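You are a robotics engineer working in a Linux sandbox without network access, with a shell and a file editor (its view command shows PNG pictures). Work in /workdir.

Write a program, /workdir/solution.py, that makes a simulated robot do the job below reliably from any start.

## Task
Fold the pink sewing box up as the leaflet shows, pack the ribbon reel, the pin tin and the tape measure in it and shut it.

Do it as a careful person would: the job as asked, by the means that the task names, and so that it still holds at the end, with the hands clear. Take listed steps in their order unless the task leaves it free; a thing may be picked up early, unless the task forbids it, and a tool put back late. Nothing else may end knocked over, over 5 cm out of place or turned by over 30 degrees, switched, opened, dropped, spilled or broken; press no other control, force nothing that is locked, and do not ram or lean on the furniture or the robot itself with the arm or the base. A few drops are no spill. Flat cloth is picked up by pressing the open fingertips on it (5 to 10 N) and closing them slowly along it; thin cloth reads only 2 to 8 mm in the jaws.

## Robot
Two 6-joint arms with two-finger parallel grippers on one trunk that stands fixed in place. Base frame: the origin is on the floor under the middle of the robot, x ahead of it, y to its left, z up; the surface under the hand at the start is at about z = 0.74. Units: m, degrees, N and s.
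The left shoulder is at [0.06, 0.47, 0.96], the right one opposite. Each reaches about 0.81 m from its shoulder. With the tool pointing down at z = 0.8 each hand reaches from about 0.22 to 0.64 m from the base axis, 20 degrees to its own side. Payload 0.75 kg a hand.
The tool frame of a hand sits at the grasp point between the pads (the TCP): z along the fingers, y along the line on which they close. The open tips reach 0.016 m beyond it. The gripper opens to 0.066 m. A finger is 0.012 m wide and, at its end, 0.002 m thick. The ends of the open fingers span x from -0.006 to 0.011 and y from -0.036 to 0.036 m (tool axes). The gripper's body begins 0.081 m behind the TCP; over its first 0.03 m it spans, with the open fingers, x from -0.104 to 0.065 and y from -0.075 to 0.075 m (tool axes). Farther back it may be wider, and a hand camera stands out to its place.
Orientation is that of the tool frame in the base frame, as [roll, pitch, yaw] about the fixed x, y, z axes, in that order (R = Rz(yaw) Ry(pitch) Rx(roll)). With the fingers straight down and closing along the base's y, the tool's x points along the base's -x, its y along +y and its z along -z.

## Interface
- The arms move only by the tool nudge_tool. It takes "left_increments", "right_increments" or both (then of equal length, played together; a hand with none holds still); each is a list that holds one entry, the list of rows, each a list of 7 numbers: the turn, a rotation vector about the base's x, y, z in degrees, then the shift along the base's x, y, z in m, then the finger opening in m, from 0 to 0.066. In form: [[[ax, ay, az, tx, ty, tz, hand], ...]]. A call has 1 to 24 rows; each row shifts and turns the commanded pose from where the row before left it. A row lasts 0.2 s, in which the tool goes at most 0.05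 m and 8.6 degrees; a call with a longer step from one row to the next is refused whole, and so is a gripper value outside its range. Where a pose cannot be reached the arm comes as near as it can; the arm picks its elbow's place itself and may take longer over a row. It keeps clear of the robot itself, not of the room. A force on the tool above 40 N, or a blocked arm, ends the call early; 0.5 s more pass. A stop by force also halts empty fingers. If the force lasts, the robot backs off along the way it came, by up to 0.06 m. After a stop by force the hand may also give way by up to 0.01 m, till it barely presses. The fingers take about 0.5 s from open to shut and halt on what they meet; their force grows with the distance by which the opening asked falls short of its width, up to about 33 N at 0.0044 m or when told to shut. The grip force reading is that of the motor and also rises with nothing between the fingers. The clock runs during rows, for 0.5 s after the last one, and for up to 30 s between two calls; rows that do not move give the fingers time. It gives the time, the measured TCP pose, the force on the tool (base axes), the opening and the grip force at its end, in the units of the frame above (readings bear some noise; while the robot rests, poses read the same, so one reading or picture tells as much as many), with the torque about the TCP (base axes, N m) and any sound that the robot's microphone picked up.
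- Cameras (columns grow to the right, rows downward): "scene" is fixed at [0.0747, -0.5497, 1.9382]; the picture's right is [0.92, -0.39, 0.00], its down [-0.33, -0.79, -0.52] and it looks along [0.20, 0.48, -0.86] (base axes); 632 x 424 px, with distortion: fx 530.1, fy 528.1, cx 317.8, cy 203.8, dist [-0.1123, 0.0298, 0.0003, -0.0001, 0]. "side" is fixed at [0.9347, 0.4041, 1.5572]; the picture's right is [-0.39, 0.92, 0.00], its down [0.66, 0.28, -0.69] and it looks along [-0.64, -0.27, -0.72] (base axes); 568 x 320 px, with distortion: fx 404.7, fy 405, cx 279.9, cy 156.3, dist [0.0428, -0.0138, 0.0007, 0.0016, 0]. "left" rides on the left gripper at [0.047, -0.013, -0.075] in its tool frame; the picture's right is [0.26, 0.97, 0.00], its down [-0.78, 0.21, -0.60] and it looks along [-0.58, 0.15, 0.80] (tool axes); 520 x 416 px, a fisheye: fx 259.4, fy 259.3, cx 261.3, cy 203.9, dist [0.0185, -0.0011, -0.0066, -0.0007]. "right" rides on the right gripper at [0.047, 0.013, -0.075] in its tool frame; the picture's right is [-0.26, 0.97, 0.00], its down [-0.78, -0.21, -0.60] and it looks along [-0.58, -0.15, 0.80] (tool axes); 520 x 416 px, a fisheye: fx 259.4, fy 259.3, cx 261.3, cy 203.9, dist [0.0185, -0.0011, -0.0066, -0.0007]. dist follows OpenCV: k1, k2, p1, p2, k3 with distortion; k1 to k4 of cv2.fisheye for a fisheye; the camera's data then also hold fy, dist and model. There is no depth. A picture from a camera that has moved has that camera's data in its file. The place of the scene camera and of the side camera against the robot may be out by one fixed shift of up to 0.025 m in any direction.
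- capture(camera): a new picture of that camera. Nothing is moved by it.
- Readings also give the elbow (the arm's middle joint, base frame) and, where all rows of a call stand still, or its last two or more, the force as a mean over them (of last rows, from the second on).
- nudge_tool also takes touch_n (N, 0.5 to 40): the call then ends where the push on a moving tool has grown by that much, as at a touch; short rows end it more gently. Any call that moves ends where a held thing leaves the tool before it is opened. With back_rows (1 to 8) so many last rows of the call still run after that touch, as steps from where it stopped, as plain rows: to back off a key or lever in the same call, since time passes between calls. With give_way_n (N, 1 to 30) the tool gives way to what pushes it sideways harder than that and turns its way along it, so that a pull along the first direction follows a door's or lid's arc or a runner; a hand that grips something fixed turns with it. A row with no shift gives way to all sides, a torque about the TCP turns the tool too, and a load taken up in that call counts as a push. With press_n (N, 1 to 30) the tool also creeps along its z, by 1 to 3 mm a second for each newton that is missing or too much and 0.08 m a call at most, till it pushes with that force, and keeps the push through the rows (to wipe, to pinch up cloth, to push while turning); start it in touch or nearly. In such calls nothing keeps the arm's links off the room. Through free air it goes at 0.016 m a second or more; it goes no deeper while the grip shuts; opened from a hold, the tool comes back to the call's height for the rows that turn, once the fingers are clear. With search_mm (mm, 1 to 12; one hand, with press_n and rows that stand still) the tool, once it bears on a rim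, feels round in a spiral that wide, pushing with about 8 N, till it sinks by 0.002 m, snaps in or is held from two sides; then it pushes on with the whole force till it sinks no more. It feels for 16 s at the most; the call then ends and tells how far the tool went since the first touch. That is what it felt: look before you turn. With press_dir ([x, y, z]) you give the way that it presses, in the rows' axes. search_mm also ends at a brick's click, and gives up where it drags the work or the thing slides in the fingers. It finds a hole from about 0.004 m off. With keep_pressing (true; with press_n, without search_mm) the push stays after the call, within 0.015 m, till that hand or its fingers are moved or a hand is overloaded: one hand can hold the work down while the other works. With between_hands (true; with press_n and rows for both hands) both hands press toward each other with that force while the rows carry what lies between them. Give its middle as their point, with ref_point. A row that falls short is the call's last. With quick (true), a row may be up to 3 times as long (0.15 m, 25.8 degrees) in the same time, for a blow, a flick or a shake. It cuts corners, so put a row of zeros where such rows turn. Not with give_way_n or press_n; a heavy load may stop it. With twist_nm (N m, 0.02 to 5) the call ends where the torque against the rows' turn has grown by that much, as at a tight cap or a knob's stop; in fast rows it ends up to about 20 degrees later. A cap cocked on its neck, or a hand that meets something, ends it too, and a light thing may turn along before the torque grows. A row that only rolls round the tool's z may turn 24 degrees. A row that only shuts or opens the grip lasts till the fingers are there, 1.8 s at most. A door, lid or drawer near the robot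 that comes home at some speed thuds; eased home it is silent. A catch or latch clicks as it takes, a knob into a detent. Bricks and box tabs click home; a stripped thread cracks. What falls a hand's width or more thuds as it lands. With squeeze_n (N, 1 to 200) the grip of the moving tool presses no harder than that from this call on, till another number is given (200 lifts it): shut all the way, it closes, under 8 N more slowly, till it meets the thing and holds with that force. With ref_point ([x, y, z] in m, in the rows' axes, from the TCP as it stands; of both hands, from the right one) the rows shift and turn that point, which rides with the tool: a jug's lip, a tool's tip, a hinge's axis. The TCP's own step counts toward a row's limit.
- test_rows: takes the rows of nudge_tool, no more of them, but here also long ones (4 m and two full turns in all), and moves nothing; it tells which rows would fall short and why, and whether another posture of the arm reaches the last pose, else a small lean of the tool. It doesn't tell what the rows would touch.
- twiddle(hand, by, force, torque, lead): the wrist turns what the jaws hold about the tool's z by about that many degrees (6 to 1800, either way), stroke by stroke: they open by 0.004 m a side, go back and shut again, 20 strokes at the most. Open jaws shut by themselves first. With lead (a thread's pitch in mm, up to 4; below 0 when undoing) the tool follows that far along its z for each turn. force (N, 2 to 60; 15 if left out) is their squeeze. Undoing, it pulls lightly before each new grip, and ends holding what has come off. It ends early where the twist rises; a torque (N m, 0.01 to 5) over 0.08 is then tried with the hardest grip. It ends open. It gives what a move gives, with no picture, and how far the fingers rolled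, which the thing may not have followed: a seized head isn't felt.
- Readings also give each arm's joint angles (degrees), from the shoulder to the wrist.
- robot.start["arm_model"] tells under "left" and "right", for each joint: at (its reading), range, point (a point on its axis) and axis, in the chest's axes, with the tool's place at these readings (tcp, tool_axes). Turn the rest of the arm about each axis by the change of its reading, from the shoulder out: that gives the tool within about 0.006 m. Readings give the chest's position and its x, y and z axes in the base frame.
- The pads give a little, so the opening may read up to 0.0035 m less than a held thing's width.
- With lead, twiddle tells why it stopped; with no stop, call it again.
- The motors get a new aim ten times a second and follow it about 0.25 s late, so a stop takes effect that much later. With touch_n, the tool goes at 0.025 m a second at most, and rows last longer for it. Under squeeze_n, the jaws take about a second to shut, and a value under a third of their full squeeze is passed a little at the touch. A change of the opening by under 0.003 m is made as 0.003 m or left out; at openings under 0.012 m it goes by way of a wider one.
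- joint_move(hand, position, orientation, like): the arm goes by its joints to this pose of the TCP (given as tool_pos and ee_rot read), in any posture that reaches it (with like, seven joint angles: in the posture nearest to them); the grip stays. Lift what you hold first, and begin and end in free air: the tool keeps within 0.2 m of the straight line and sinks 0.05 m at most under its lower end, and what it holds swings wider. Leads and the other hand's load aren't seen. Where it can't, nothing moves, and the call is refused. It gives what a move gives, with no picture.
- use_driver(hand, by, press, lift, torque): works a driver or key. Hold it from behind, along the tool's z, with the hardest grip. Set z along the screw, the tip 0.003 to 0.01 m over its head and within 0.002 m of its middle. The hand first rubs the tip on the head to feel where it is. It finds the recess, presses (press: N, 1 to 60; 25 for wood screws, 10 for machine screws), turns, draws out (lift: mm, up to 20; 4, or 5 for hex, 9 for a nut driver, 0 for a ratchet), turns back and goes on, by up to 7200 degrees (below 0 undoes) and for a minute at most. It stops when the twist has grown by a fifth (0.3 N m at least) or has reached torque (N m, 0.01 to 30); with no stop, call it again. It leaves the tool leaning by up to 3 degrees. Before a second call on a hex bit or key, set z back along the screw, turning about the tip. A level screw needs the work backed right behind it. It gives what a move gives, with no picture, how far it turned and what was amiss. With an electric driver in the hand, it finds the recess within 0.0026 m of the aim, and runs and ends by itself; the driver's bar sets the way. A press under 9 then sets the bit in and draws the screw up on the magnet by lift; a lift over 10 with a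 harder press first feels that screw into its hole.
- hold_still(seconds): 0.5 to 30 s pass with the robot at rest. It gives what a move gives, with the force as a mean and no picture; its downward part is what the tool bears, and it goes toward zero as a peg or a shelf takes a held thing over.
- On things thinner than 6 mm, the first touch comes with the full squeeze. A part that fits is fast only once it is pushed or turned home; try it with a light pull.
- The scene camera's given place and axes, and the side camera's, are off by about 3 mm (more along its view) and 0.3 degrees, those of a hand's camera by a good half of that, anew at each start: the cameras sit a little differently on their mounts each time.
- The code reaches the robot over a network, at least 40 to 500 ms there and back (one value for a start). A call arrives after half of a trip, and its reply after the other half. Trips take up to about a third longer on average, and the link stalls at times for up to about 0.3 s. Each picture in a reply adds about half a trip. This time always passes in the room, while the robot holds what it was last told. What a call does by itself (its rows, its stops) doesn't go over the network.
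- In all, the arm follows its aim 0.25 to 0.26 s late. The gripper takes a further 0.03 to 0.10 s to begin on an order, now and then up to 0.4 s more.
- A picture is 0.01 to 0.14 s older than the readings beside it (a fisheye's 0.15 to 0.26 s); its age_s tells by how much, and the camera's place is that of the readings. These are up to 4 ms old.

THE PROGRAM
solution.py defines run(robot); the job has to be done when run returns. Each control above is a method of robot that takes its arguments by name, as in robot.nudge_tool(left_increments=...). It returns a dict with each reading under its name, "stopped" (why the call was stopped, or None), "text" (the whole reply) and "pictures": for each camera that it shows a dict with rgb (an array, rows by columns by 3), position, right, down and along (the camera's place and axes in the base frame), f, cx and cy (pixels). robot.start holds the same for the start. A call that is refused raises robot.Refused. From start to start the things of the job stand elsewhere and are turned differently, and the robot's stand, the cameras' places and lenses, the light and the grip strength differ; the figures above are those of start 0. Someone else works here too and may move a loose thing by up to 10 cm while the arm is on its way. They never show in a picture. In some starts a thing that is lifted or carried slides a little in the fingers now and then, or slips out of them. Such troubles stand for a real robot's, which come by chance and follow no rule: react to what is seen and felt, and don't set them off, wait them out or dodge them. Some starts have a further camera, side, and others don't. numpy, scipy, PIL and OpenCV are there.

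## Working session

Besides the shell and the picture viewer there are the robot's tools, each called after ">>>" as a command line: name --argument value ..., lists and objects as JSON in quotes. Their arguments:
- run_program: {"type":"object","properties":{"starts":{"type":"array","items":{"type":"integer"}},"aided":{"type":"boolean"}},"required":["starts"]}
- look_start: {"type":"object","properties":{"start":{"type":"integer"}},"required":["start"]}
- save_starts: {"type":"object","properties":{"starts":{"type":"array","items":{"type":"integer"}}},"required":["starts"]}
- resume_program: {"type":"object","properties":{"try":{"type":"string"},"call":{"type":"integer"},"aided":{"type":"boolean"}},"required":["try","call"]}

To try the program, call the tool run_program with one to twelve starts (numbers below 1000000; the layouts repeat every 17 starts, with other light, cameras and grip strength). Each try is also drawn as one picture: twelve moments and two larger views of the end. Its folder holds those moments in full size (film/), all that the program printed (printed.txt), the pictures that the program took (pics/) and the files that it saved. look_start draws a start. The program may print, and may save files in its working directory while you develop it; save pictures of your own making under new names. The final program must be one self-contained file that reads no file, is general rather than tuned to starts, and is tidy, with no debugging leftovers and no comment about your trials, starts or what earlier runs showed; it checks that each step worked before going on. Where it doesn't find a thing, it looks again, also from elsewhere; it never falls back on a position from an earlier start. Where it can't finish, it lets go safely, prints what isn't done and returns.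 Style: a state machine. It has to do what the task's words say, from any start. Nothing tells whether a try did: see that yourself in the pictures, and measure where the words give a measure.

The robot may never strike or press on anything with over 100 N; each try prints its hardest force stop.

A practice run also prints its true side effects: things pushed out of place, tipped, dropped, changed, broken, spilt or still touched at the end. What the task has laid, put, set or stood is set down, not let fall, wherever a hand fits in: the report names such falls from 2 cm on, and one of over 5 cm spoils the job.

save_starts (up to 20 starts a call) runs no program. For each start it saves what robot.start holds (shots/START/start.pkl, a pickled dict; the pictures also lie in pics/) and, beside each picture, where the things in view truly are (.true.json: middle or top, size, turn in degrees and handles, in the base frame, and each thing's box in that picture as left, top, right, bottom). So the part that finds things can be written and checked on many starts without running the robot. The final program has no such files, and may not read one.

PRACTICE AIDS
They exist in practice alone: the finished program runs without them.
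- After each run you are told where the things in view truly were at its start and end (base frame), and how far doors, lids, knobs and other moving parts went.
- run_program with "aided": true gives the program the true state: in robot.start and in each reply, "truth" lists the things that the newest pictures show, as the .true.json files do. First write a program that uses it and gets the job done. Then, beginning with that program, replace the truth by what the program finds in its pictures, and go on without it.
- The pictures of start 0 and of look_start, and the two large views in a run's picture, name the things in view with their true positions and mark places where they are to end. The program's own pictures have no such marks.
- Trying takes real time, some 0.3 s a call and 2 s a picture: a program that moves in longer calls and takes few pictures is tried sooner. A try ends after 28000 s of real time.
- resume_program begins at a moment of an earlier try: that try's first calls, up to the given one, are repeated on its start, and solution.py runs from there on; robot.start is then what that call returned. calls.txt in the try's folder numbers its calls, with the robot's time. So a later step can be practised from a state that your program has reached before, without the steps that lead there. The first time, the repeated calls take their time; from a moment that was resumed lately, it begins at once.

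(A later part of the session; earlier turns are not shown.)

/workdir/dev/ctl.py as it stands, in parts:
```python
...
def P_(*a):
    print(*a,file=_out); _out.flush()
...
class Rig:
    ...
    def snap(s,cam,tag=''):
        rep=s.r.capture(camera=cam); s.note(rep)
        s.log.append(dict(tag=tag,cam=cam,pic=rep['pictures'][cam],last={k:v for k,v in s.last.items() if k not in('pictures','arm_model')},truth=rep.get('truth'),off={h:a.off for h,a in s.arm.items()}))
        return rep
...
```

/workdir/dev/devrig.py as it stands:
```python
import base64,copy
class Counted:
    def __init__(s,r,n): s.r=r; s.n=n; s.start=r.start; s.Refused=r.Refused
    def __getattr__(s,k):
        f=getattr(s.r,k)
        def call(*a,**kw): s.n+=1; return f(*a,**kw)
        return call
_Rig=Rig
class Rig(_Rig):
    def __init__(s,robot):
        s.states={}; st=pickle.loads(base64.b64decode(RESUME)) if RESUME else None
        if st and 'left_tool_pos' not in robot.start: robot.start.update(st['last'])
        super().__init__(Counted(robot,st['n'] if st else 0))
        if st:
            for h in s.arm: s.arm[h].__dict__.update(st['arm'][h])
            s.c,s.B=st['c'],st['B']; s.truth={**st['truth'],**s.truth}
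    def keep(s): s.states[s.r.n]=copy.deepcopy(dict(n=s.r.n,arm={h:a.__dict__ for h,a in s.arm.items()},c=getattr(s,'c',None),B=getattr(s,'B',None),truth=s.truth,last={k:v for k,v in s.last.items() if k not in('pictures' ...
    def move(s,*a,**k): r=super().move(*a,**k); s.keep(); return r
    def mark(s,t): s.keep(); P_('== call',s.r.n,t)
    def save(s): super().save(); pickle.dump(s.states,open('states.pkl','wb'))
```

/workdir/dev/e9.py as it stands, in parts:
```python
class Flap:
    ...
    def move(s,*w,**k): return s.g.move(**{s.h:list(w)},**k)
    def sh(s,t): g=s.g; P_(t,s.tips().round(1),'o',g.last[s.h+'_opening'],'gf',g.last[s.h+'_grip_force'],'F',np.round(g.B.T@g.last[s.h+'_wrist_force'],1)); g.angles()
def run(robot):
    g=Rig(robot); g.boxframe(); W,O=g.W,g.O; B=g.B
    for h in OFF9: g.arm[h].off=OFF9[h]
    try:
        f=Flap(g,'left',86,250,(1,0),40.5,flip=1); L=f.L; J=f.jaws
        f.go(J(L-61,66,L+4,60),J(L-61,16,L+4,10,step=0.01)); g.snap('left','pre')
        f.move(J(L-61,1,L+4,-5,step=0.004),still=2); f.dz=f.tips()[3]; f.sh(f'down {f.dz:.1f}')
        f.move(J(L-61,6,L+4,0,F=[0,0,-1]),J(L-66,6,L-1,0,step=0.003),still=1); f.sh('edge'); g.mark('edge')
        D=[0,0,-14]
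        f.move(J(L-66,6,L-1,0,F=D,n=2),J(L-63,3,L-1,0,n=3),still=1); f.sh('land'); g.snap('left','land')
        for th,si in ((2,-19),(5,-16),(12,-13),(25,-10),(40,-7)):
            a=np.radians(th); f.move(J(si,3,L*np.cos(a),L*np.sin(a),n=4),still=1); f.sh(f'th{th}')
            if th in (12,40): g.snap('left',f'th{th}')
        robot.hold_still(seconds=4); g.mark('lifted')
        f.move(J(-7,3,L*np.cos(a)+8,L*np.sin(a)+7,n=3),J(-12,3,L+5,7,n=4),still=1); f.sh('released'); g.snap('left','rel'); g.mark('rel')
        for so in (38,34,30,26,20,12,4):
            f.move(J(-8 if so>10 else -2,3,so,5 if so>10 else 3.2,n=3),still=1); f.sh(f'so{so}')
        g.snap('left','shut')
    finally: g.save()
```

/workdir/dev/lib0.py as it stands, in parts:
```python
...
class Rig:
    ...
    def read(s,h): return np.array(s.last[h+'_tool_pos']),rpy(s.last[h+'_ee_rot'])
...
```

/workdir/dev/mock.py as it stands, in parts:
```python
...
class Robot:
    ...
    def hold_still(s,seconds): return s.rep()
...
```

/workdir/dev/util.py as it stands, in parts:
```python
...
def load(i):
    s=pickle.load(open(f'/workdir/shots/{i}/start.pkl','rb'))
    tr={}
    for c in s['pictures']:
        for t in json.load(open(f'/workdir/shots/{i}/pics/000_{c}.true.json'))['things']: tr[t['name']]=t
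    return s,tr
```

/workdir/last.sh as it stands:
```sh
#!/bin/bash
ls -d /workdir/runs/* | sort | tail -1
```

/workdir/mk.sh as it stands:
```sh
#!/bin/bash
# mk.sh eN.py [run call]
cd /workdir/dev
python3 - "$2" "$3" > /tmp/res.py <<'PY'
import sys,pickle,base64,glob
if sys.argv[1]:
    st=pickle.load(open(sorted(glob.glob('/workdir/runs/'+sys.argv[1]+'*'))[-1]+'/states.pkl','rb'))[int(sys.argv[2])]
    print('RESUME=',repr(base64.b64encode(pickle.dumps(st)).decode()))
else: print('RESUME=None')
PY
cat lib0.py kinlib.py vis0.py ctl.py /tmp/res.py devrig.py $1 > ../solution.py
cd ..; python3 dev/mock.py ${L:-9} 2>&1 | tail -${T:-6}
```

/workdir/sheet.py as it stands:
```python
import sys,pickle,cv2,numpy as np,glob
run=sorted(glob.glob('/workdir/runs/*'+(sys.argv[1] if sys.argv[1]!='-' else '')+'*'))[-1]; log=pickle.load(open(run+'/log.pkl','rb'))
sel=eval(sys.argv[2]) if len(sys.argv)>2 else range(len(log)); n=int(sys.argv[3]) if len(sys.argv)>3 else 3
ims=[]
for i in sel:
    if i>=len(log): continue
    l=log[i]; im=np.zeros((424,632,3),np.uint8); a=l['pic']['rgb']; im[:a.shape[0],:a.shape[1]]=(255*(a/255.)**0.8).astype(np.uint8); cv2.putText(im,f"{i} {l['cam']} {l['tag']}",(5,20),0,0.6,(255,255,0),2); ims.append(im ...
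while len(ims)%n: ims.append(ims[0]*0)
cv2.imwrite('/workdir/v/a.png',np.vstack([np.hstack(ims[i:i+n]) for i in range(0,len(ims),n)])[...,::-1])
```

>>> run_program --starts '[9]' --aided true

```text
start 9: the program ran to its end; ended at 37 s after 25 calls; force stops 0; side effects: sewing box lid is still touched; picture: runs/013_start9/film.png
truly, at the start (base frame, m): pink sewing box middle [0.355, 0.049, 0.741], turned -3.0 degrees; ribbon reel middle [0.357, -0.297, 0.753], turned 52.0 degrees; pink sewing box inside top [0.355, 0.051, 0.743], turned -3.0 degrees; pin tin middle [0.432, -0.336, 0.753], turned 66.0 degrees; tape measure middle [0.508, -0.373, 0.753], turned 72.0 degrees; notions tray middle [0.432, -0.336, 0.744], turned 62.0 degrees; pink sewing box left side middle [0.239, 0.055, 0.741], turned to 0.0 degrees (shut 90.0, open 0.0); pink sewing box left front ear middle [0.232, -0.067, 0.741], turned to -0.0 degrees (shut 90.0, open 0.0); pink sewing box front wall middle [0.348, -0.072, 0.741], turned to -0.0 degrees (shut 90.0, open 0.0); pink sewing box wall top middle [0.347, -0.1, 0.741], turned to -0.0 degrees (shut 90.0, open 0.0); pink sewing box inner wall middle [0.346, -0.127, 0.741], turned to 0.0 degrees (shut 90.0, open 0.0); pink sewing box left back ear middle [0.245, 0.176, 0.741], turned to 0.0 degrees (shut 90.0, open 0.0); pink sewing box back wall middle [0.361, 0.17, 0.741], turned to -0.0 degrees (shut 90.0, open 0.0); pink sewing box right side middle [0.471, 0.043, 0.741], turned to 0.0 degrees (shut 90.0, open 0.0); pink sewing box right front ear middle [0.464, -0.079, 0.741], turned to -0.0 degrees (shut 90.0, open 0.0); pink sewing box right back ear middle [0.476, 0.164, 0.741], turned to 0.0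 degrees (shut 90.0, open 0.0)
truly, at the end (base frame, m): pink sewing box middle [0.361, 0.05, 0.742], turned -3.0 degrees; ribbon reel middle [0.357, -0.297, 0.753], turned 52.0 degrees; pink sewing box inside top [0.361, 0.052, 0.743], turned -3.0 degrees; pin tin middle [0.432, -0.336, 0.753], turned 66.0 degrees; tape measure middle [0.508, -0.373, 0.753], turned 72.0 degrees; pink sewing box right lid wing middle [0.478, 0.285, 0.741], turned to 0.1 degrees (shut 90.0, open 0.0); pink sewing box lid middle [0.372, 0.287, 0.741], turned to 0.0 degrees (shut 90.0, open 0.0); pink sewing box lid flap middle [0.377, 0.398, 0.741], turned to 0.0 degrees (shut 90.0, open 0.0); pink sewing box right back ear middle [0.482, 0.165, 0.742], turned to 0.0 degrees (shut 90.0, open 0.0); pink sewing box back wall middle [0.366, 0.171, 0.742], turned to -0.0 degrees (shut 90.0, open 0.0); pink sewing box left lid wing middle [0.266, 0.295, 0.742], turned to 0.0 degrees (shut 90.0, open 0.0); pink sewing box left back ear middle [0.25, 0.176, 0.742], turned to 0.0 degrees (shut 90.0, open 0.0); pink sewing box right side middle [0.477, 0.044, 0.742], turned to 0.0 degrees (shut 90.0, open 0.0); notions tray middle [0.432, -0.336, 0.744], turned 62.0 degrees; sewing box leaflet middle [0.679, 0.109, 0.873], turned -106.0 degrees; yellow fish t-shirt middle [0.68, 0.48, 0.772], its own corners (two of the hem, then the upper outer ends) [[0.663, 0.471, 0.761], [0.683, 0.465, 0.741], [0.697, 0.541, 0.741], [0.707, 0.376, 0.748]], the middle of its top edge [0.743, 0.478, 0.741], 19% lying open
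truly, parts that move: pink sewing box left side turns from 90 (shut) to 0 (open) degrees: 0 at the start, 0 to 0 on the way, 0 at the end; pink sewing box left front ear turns from 90 (shut) to 0 (open) degrees: -0 at the start, -0 to -0 on the way, -0 at the end; pink sewing box front wall turns from 90 (shut) to 0 (open) degrees: -0 at the start, -0 to -0 on the way, -0 at the end; pink sewing box wall top turns from 90 (shut) to 0 (open) degrees: -0 at the start, -0 to -0 on the way, -0 at the end; pink sewing box inner wall turns from 90 (shut) to 0 (open) degrees: 0 at the start, 0 to 0 on the way, 0 at the end; pink sewing box left back ear turns from 90 (shut) to 0 (open) degrees: 0 at the start, 0 to 0 on the way, 0 at the end; pink sewing box back wall turns from 90 (shut) to 0 (open) degrees: -0 at the start, -0 to -0 on the way, -0 at the end; pink sewing box right side turns from 90 (shut) to 0 (open) degrees: 0 at the start, 0 to 0 on the way, 0 at the end
```

```bash
cd /workdir && cat $(./last.sh)/out.txt | cut -c1-170; python3 sheet.py - 
```

```text
down 2.1 [-19.4   5.6  44.9   0. ] o 0.0645 gf 0.0 F [-3.9  1.2 16.8]
    {} [0.355, 0.049, 0.741] -3.0 0
edge [-25.5   5.9  40.3  -0.1] o 0.066 gf 0.0 F [12.2 -3.7 -4.4]
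    {} [0.354, 0.049, 0.742] -3.0 0
== call 5 edge
land [-24.2   2.5  38.7  -0.1] o 0.0629 gf 0.0 F [12.1 -4.2  3.3]
    {} [0.353, 0.049, 0.742] -2.0 0
th2 [-24.1   2.5  38.4   0.4] o 0.0626 gf 7.8 F [ 7.5 -2.2  6.5]
    {'rlw': 0.9} [0.353, 0.049, 0.742] -2.0 0
th5 [-22.1   2.8  37.7   2.8] o 0.0598 gf 8.1 F [ 8.7 -3.   6.9]
    {'rlw': 3.9} [0.353, 0.048, 0.742] -2.0 0
th12 [-20.    2.5  35.9   7.7] o 0.0561 gf 6.4 F [ 8.  -3.3  6.3]
    {'rlw': 10.3} [0.352, 0.048, 0.742] -2.0 0
th25 [-18.    2.7  29.7  16.3] o 0.0496 gf 0.8 F [ 3.1 -2.8  9.7]
    {} [0.352, 0.048, 0.742] -2.0 0
th40 [-11.6   3.   25.5  25.1] o 0.0431 gf 0.1 F [ 2.2 -0.8  6. ]
    {} [0.357, 0.049, 0.742] -2.0 0
== call 14 lifted
released [-12.6   2.7  43.6   6.7] o 0.0564 gf 0.0 F [-5.5  2.  16.2]
    {} [0.356, 0.048, 0.742] -2.0 0
== call 16 rel
so38 [-10.1   2.5  36.    4.4] o 0.0462 gf 0.0 F [-8.8  3.  17.4]
    {} [0.358, 0.049, 0.742] -2.0 0
so34 [-9.7  2.7 33.1  4.6] o 0.0428 gf 0.0 F [11.2 -4.9  3.6]
    {} [0.358, 0.049, 0.742] -2.0 0
so30 [-10.1   2.6  29.2   4.5] o 0.0394 gf 0.0 F [12.9 -4.4  3.3]
    {} [0.358, 0.049, 0.742] -2.0 0
so26 [-10.1   2.6  24.5   4.7] o 0.0347 gf 0.1 F [12.5 -4.6  3.8]
    {} [0.358, 0.049, 0.742] -2.0 0
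so20 [-9.6  2.7 19.8  4.9] o 0.0295 gf 0.0 F [12.6 -5.4  4.3]
    {} [0.358, 0.049, 0.742] -2.0 0
so12 [-10.3   2.7  11.6   4.9] o 0.022 gf 0.1 F [11.8 -3.5  3.9]
    {} [0.358, 0.049, 0.742] -2.0 0
so4 [-5.1  2.3  0.8  2.4] o 0.0059 gf 2.0 F [-5.3  3.  21.4]
    {} [0.361, 0.05, 0.742] -3.0 0
```

View /workdir/v/a.png

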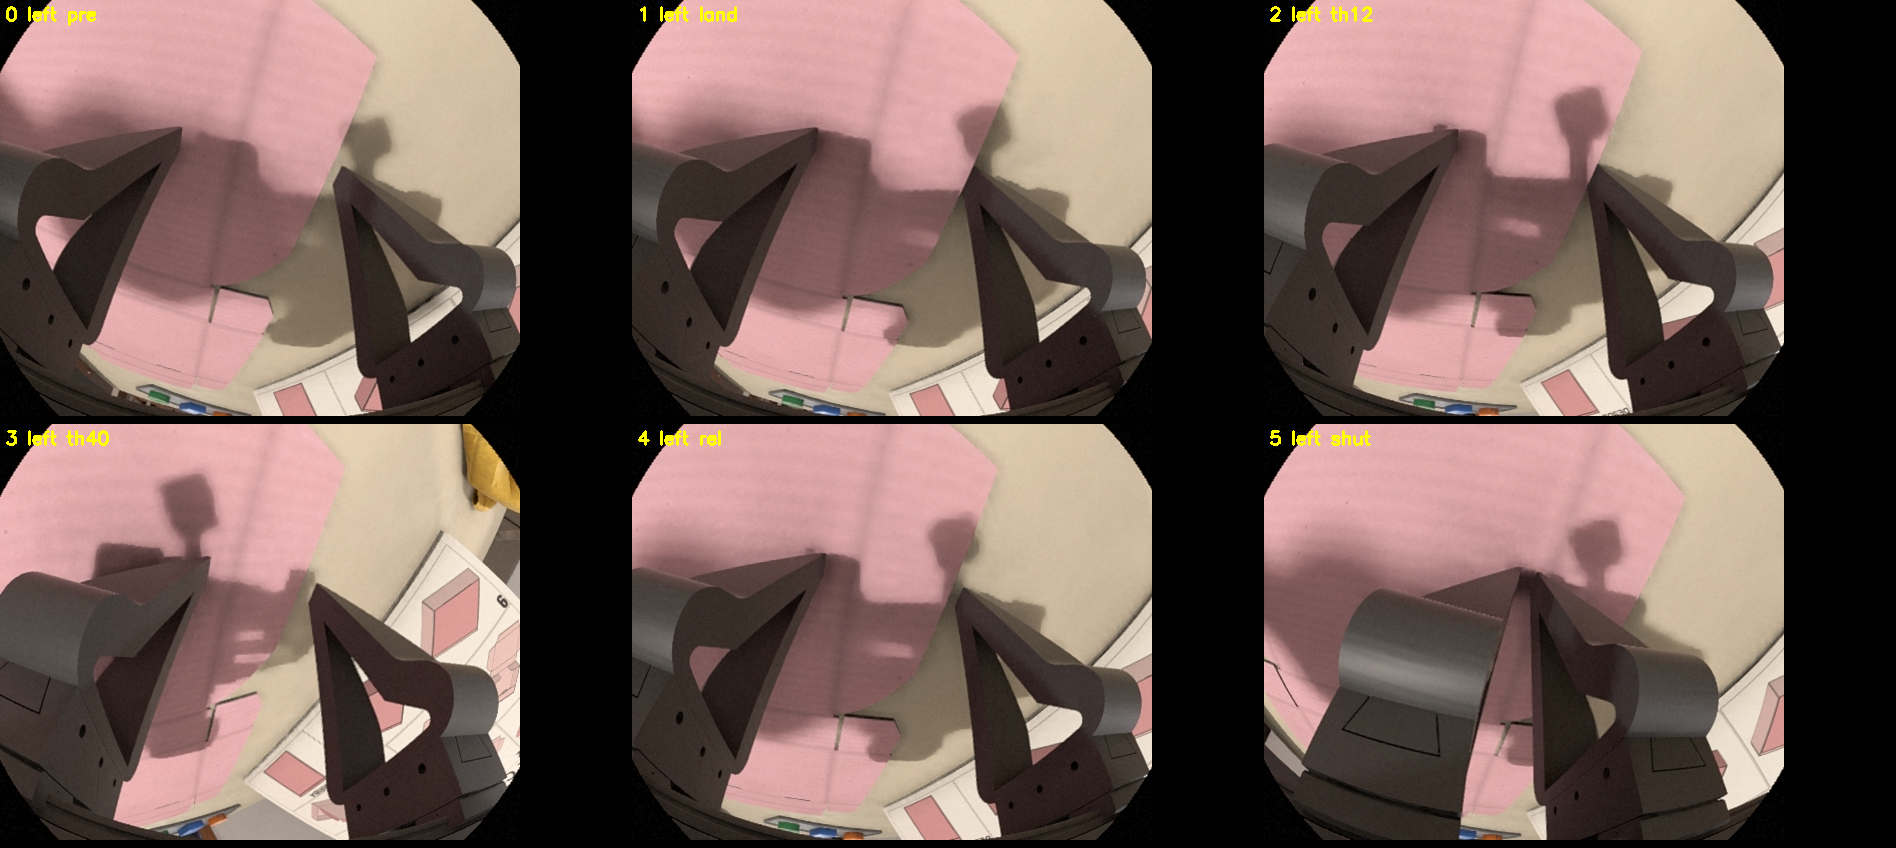

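```bash
cd /workdir && python3 - <<'EOF'
s=open('dev/e9.py').read()
open('dev/flap.py','w').write(s[:s.index('def run(')])
open('dev/e9.py','w').write('''def run(robot):
    g=Rig(robot); W,O=g.W,g.O; B=g.B
    try:
        f=Flap(g,'left',86,250,(1,0),40.5,flip=1); L=f.L; J=f.jaws; f.dz=2.1
        D=[0,0,-24]
        f.move(J(L-66,6,L-1,0,F=D,n=2),J(L-66,2.5,L-1,0,n=3),still=1); f.sh('land')
        f.move(J(L-64,2.5,L-1,0)|dict(g=0),still=6,squeeze_n=8); f.sh('squeeze')
        for th in (3,6,10,15,20,25,30,40):
            a=np.radians(th); f.move(J(-22,3,L*np.cos(a),L*np.sin(a),n=3)|dict(g=0),still=1); f.sh(f'th{th}')
            if th in (15,40): g.snap('left',f'th{th}')
        robot.hold_still(seconds=4); g.mark('lifted')
        f.move(J(-22,3,L*np.cos(a)+8,L*np.sin(a)+7,n=3),J(-12,3,L+5,7,n=4),still=1,squeeze_n=200); f.sh('released'); g.snap('left','rel'); g.mark('rel')
        for so in (38,34,30,26,20,12,4):
            f.move(J(-8 if so>10 else -2,3,so,5 if so>10 else 3.2,n=3),still=1); f.sh(f'so{so}')
        g.snap('left','shut')
    finally: g.save()
''')
EOF
sed -i 's/devrig.py \$1/devrig.py flap.py $1/' mk.sh; ./mk.sh e9.py 013 5
```

```text
start 9 calls 18 time 38.2
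```

>>> resume_program --try "013_start9" --call 5 --aided true

```text
start 9: the program ran to its end; ended at 43 s after 23 calls; force stops 1, the hardest at 40 N; side effects: none; picture: runs/014_start9/film.png
truly, at the start (base frame, m): pink sewing box middle [0.355, 0.049, 0.741], turned -3.0 degrees; ribbon reel middle [0.357, -0.297, 0.753], turned 52.0 degrees; pink sewing box inside top [0.355, 0.051, 0.743], turned -3.0 degrees; pin tin middle [0.432, -0.336, 0.753], turned 66.0 degrees; tape measure middle [0.508, -0.373, 0.753], turned 72.0 degrees; notions tray middle [0.432, -0.336, 0.744], turned 62.0 degrees; pink sewing box left side middle [0.239, 0.055, 0.741], turned to 0.0 degrees (shut 90.0, open 0.0); pink sewing box left front ear middle [0.232, -0.067, 0.741], turned to -0.0 degrees (shut 90.0, open 0.0); pink sewing box front wall middle [0.348, -0.072, 0.741], turned to -0.0 degrees (shut 90.0, open 0.0); pink sewing box wall top middle [0.347, -0.1, 0.741], turned to -0.0 degrees (shut 90.0, open 0.0); pink sewing box inner wall middle [0.346, -0.127, 0.741], turned to 0.0 degrees (shut 90.0, open 0.0); pink sewing box left back ear middle [0.245, 0.176, 0.741], turned to 0.0 degrees (shut 90.0, open 0.0); pink sewing box back wall middle [0.361, 0.17, 0.741], turned to -0.0 degrees (shut 90.0, open 0.0); pink sewing box right side middle [0.471, 0.043, 0.741], turned to 0.0 degrees (shut 90.0, open 0.0); pink sewing box right front ear middle [0.464, -0.079, 0.741], turned to -0.0 degrees (shut 90.0, open 0.0); pink sewing box right back ear middle [0.476, 0.164, 0.741], turned to 0.0 degrees (shut 90.0, open 0.0)
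truly, at the end (base frame, m): pink sewing box middle [0.358, 0.049, 0.742], turned -2.0 degrees; ribbon reel middle [0.357, -0.297, 0.753], turned 52.0 degrees; pink sewing box inside top [0.358, 0.051, 0.743], turned -2.0 degrees; pin tin middle [0.432, -0.336, 0.753], turned 66.0 degrees; tape measure middle [0.508, -0.373, 0.753], turned 72.0 degrees; pink sewing box right lid wing middle [0.474, 0.285, 0.742], turned to 0.1 degrees (shut 90.0, open 0.0); pink sewing box lid middle [0.367, 0.286, 0.741], turned to 0.0 degrees (shut 90.0, open 0.0); pink sewing box right back ear middle [0.478, 0.165, 0.742], turned to 0.0 degrees (shut 90.0, open 0.0); pink sewing box lid flap middle [0.372, 0.398, 0.742], turned to 0.1 degrees (shut 90.0, open 0.0); pink sewing box back wall middle [0.363, 0.17, 0.742], turned to -0.0 degrees (shut 90.0, open 0.0); pink sewing box left lid wing middle [0.261, 0.294, 0.742], turned to 0.0 degrees (shut 90.0, open 0.0); pink sewing box left back ear middle [0.247, 0.174, 0.742], turned to -0.0 degrees (shut 90.0, open 0.0); pink sewing box right side middle [0.474, 0.044, 0.742], turned to 0.0 degrees (shut 90.0, open 0.0); notions tray middle [0.432, -0.336, 0.744], turned 62.0 degrees; sewing box leaflet middle [0.679, 0.109, 0.873], turned -106.0 degrees; yellow fish t-shirt middle [0.68, 0.48, 0.772], its own corners (two of the hem, then the upper outer ends) [[0.663, 0.471, 0.761], [0.683, 0.465, 0.741], [0.697, 0.541, 0.741], [0.707, 0.376, 0.748]], the middle of its top edge [0.743, 0.478, 0.741], 19% lying open
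truly, parts that move: pink sewing box left side turns from 90 (shut) to 0 (open) degrees: 0 at the start, 0 to 0 on the way, 0 at the end; pink sewing box left front ear turns from 90 (shut) to 0 (open) degrees: -0 at the start, -0 to -0 on the way, -0 at the end; pink sewing box front wall turns from 90 (shut) to 0 (open) degrees: -0 at the start, -0 to -0 on the way, -0 at the end; pink sewing box wall top turns from 90 (shut) to 0 (open) degrees: -0 at the start, -0 to -0 on the way, -0 at the end; pink sewing box inner wall turns from 90 (shut) to 0 (open) degrees: 0 at the start, 0 to 0 on the way, 0 at the end; pink sewing box left back ear turns from 90 (shut) to 0 (open) degrees: 0 at the start, 0 to 0 on the way, -0 at the end; pink sewing box back wall turns from 90 (shut) to 0 (open) degrees: -0 at the start, -0.1 to -0 on the way, -0 at the end; pink sewing box right side turns from 90 (shut) to 0 (open) degrees: 0 at the start, 0 to 0 on the way, 0 at the end
```

```bash
cd /workdir && cat $(./last.sh)/out.txt | cut -c1-170; python3 sheet.py - "range(4)" 4; head -12 $(./last.sh)/calls.txt
```

```text
land [-27.1   2.7  38.9   0.6] o 0.066 gf 0.0 F [13.8 -3.8 11.6]
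    {'rlw': 0.7} [0.353, 0.049, 0.742] -2.0 0
squeeze [-26.9   2.6  38.7   0. ] o 0.0657 gf 7.8 F [-7.5  1.2 24.6]
    {} [0.353, 0.049, 0.742] -2.0 0
th3 [-27.    2.6  38.7   1.3] o 0.0657 gf 7.6 F [12.1 -4.3 12.9]
    {'rlw': 2.0} [0.353, 0.049, 0.742] -2.0 0
th6 [-27.    2.6  38.4   3.8] o 0.0654 gf 7.4 F [12.7 -4.1 12. ]
    {'rlw': 5.4} [0.353, 0.049, 0.742] -2.0 0
th10 [-26.9   2.6  38.1   6.7] o 0.0651 gf 7.1 F [13.2 -4.  13.1]
    {'rlw': 9.6} [0.353, 0.049, 0.742] -2.0 0
th15 [-27.4   2.5  37.    9.8] o 0.0648 gf 6.1 F [13.3 -4.6 13. ]
    {'rlw': 14.3} [0.353, 0.049, 0.742] -2.0 0
th20 [-22.7   2.4  16.5   8.6] o 0.0397 gf 1.3 F [-2.1 -0.2 15.7]
    {} [0.356, 0.049, 0.742] -3.0 0
th25 [-15.    2.9   3.2   6.7] o 0.0186 gf 0.9 F [ 2.  -2.7  6.6]
    {} [0.361, 0.05, 0.742] -3.0 0
th30 [-7.6  2.3 -7.6  2.3] o 0.0 gf 14.9 F [ 3.7 -3.9  8.3]
    {} [0.365, 0.052, 0.742] -4.0 0
th40 [-7.8  2.7 -7.8  2.7] o 0.0 gf 15.2 F [ 9.4 -5.6  1.9]
    {} [0.365, 0.052, 0.742] -4.0 0
== call 17 lifted
released [-26.3   2.4  32.9   4.8] o 0.0592 gf 4.3 F [-20.2   6.   33.3]
    {} [0.355, 0.05, 0.742] -2.0 0
== call 19 rel
   TEXT ['stopped in row 2 (left hand): the force on the tool passed its limit at 40 N (the readings are from after the stop); the commanded pose is now the measured one'
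so38 [-23.2   2.7  26.9   4.2] o 0.0502 gf 1.5 F [0.1 0.3 6.3]
    {} [0.358, 0.049, 0.742] -2.0 0
so34 [-3.8 10.  39.5 13. ] o 0.0434 gf 0.2 F [-9.8  3.6  2.9]
    {} [0.358, 0.049, 0.742] -2.0 0
so30 [-1.5 12.1 35.9 15.1] o 0.0375 gf 0.0 F [11.8 -3.6 -4.5]
    {} [0.358, 0.049, 0.742] -2.0 0
so26 [-1.5  9.5 32.8 12.4] o 0.0344 gf 0.0 F [11.2 -3.9 -4.9]
    {} [0.358, 0.049, 0.742] -2.0 0
so20 [-1.3 10.3 27.  13. ] o 0.0285 gf 0.0 F [11.1 -3.6 -4.5]
    {} [0.358, 0.049, 0.742] -2.0 0
so12 [-0.8 11.5 18.5 13.9] o 0.0195 gf 0.1 F [ 9.6 -4.1 -5.6]
    {} [0.358, 0.049, 0.742] -2.0 0
so4 [ 3.5 10.1  8.8 10.4] o 0.0053 gf 0.1 F [-10.3   3.2   2.1]
    {} [0.358, 0.049, 0.742] -2.0 0
1 5.2 s nudge_tool
2 6.2 s nudge_tool
3 6.2 s capture
4 8.0 s nudge_tool
5 9.4 s nudge_tool
6 11.2 s nudge_tool
7 13.2 s nudge_tool
8 14.5 s nudge_tool
9 15.9 s nudge_tool
10 17.3 s nudge_tool
11 18.6 s nudge_tool
12 18.7 s capture
```

```bash
cd /workdir && cat > dev/e9.py <<'EOF'
def run(robot):
    g=Rig(robot); W,O=g.W,g.O; B=g.B
    try:
        f=Flap(g,'left',86,250,(1,0),40.5,flip=1); L=f.L; J=f.jaws; f.dz=2.1
        for th in (16,17,18,19,20,21,22,24,26,28,30):
            a=np.radians(th); f.move(J(-22,3,L*np.cos(a),L*np.sin(a),n=1)|dict(g=0)); f.sh(f'th{th}'); A=g.arm['left']; P_('     ',np.degrees(A.q).round(2),A.s,g.last['left_moment'])
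            g.snap('left',f'th{th}')
            if g.last['left_opening']<0.04: break
    finally: g.save()
EOF
./mk.sh e9.py 014 11
```

```text
start 9 calls 1 time 19.5
```

>>> resume_program --try "014_start9" --call 11 --aided true

```text
start 9: the program ran to its end; ended at 22 s after 8 calls; force stops 0; side effects: sewing box lid is still touched; picture: runs/015_start9/film.png
truly, at the start (base frame, m): pink sewing box middle [0.355, 0.049, 0.741], turned -3.0 degrees; ribbon reel middle [0.357, -0.297, 0.753], turned 52.0 degrees; pink sewing box inside top [0.355, 0.051, 0.743], turned -3.0 degrees; pin tin middle [0.432, -0.336, 0.753], turned 66.0 degrees; tape measure middle [0.508, -0.373, 0.753], turned 72.0 degrees; notions tray middle [0.432, -0.336, 0.744], turned 62.0 degrees; pink sewing box left side middle [0.239, 0.055, 0.741], turned to 0.0 degrees (shut 90.0, open 0.0); pink sewing box left front ear middle [0.232, -0.067, 0.741], turned to -0.0 degrees (shut 90.0, open 0.0); pink sewing box front wall middle [0.348, -0.072, 0.741], turned to -0.0 degrees (shut 90.0, open 0.0); pink sewing box wall top middle [0.347, -0.1, 0.741], turned to -0.0 degrees (shut 90.0, open 0.0); pink sewing box inner wall middle [0.346, -0.127, 0.741], turned to 0.0 degrees (shut 90.0, open 0.0); pink sewing box left back ear middle [0.245, 0.176, 0.741], turned to 0.0 degrees (shut 90.0, open 0.0); pink sewing box back wall middle [0.361, 0.17, 0.741], turned to -0.0 degrees (shut 90.0, open 0.0); pink sewing box right side middle [0.471, 0.043, 0.741], turned to 0.0 degrees (shut 90.0, open 0.0); pink sewing box right front ear middle [0.464, -0.079, 0.741], turned to -0.0 degrees (shut 90.0, open 0.0); pink sewing box right back ear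 middle [0.476, 0.164, 0.741], turned to 0.0 degrees (shut 90.0, open 0.0)
truly, at the end (base frame, m): pink sewing box middle [0.36, 0.05, 0.742], turned -3.0 degrees; ribbon reel middle [0.357, -0.297, 0.753], turned 52.0 degrees; pink sewing box inside top [0.36, 0.051, 0.743], turned -3.0 degrees; pin tin middle [0.432, -0.336, 0.753], turned 66.0 degrees; tape measure middle [0.508, -0.373, 0.753], turned 72.0 degrees; pink sewing box right lid wing middle [0.479, 0.284, 0.741], turned to 0.0 degrees (shut 90.0, open 0.0); pink sewing box lid middle [0.373, 0.287, 0.741], turned to 0.0 degrees (shut 90.0, open 0.0); pink sewing box lid flap middle [0.378, 0.398, 0.741], turned to 0.0 degrees (shut 90.0, open 0.0); pink sewing box right back ear middle [0.482, 0.164, 0.742], turned to 0.0 degrees (shut 90.0, open 0.0); pink sewing box back wall middle [0.367, 0.171, 0.741], turned to -0.0 degrees (shut 90.0, open 0.0); pink sewing box left lid wing middle [0.267, 0.295, 0.741], turned to 0.0 degrees (shut 90.0, open 0.0); pink sewing box left back ear middle [0.251, 0.176, 0.742], turned to 0.0 degrees (shut 90.0, open 0.0); pink sewing box right side middle [0.476, 0.044, 0.742], turned to 0.0 degrees (shut 90.0, open 0.0); notions tray middle [0.432, -0.336, 0.744], turned 62.0 degrees; yellow fish t-shirt middle [0.68, 0.48, 0.772], its own corners (two of the hem, then the upper outer ends) [[0.663, 0.471, 0.761], [0.683, 0.465, 0.741], [0.697, 0.541, 0.741], [0.707, 0.376, 0.748]], the middle of its top edge [0.743, 0.478, 0.741], 19% lying open; sewing box leaflet middle [0.679, 0.109, 0.873], turned -106.0 degrees
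truly, parts that move: pink sewing box left side turns from 90 (shut) to 0 (open) degrees: 0 at the start, 0 to 0 on the way, 0 at the end; pink sewing box left front ear turns from 90 (shut) to 0 (open) degrees: -0 at the start, -0 to -0 on the way, -0 at the end; pink sewing box front wall turns from 90 (shut) to 0 (open) degrees: -0 at the start, -0 to -0 on the way, -0 at the end; pink sewing box wall top turns from 90 (shut) to 0 (open) degrees: -0 at the start, -0 to -0 on the way, -0 at the end; pink sewing box inner wall turns from 90 (shut) to 0 (open) degrees: 0 at the start, 0 to 0 on the way, 0 at the end; pink sewing box left back ear turns from 90 (shut) to 0 (open) degrees: 0 at the start, 0 to 0 on the way, 0 at the end; pink sewing box back wall turns from 90 (shut) to 0 (open) degrees: -0 at the start, -0.1 to -0 on the way, -0 at the end; pink sewing box right side turns from 90 (shut) to 0 (open) degrees: 0 at the start, 0 to 0 on the way, 0 at the end
```

```bash
cd /workdir && cat $(./last.sh)/out.txt | cut -c1-170; python3 - <<'EOF'
import pickle,glob,cv2,numpy as np
log=pickle.load(open(sorted(glob.glob('/workdir/runs/*'))[-1]+'/log.pkl','rb'))
ims=[cv2.resize((255*(l['pic']['rgb'][90:260,150:400]/255.)**0.7).astype(np.uint8),None,fx=2.5,fy=2.5,interpolation=cv2.INTER_CUBIC) for l in log[-6:]]
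while len(ims)%3: ims.append(ims[0]*0)
cv2.imwrite('/workdir/v/a.png',np.vstack([np.hstack(ims[i:i+3]) for i in range(0,len(ims),3)])[...,::-1])
EOF
```

```text
th16 [-27.7   2.7  36.2  11. ] o 0.0645 gf 2.1 F [ 5.3 -3.8 16. ]
    {'rlw': 7.0} [0.353, 0.049, 0.742] -2.0 0
      [ 25.04  31.72 106.23  -5.38  35.97 -66.23] [ 1. -1.  1. -1. -1.  1.] [0.11, 0.98, 0.04]
th17 [-26.5   2.5  23.6   8.7] o 0.0505 gf 0.9 F [ 4.8 -3.4 16.3]
    {} [0.354, 0.049, 0.742] -2.0 0
      [ 25.49  31.46 107.05  -6.02  36.01 -65.28] [ 1. -1.  1. -1. -1.  1.] [0.17, 0.75, 0.01]
th18 [-24.2   2.4  16.1   7.5] o 0.0406 gf 2.5 F [ 0.5 -1.6 19.3]
    {} [0.356, 0.049, 0.742] -2.0 0
      [ 25.69  31.19 107.84  -6.42  35.36 -64.84] [ 1. -1.  1. -1. -1.  1.] [0.15, 0.85, 0.08]
th19 [-18.    2.4  10.5   6.3] o 0.0288 gf 1.7 F [ 2.4 -2.5 16.7]
    {} [0.36, 0.05, 0.742] -3.0 0
      [ 25.89  31.13 108.21  -7.25  34.6  -64.06] [ 1. -1.  1. -1. -1.  1.] [0.16, 0.64, 0.07]
```

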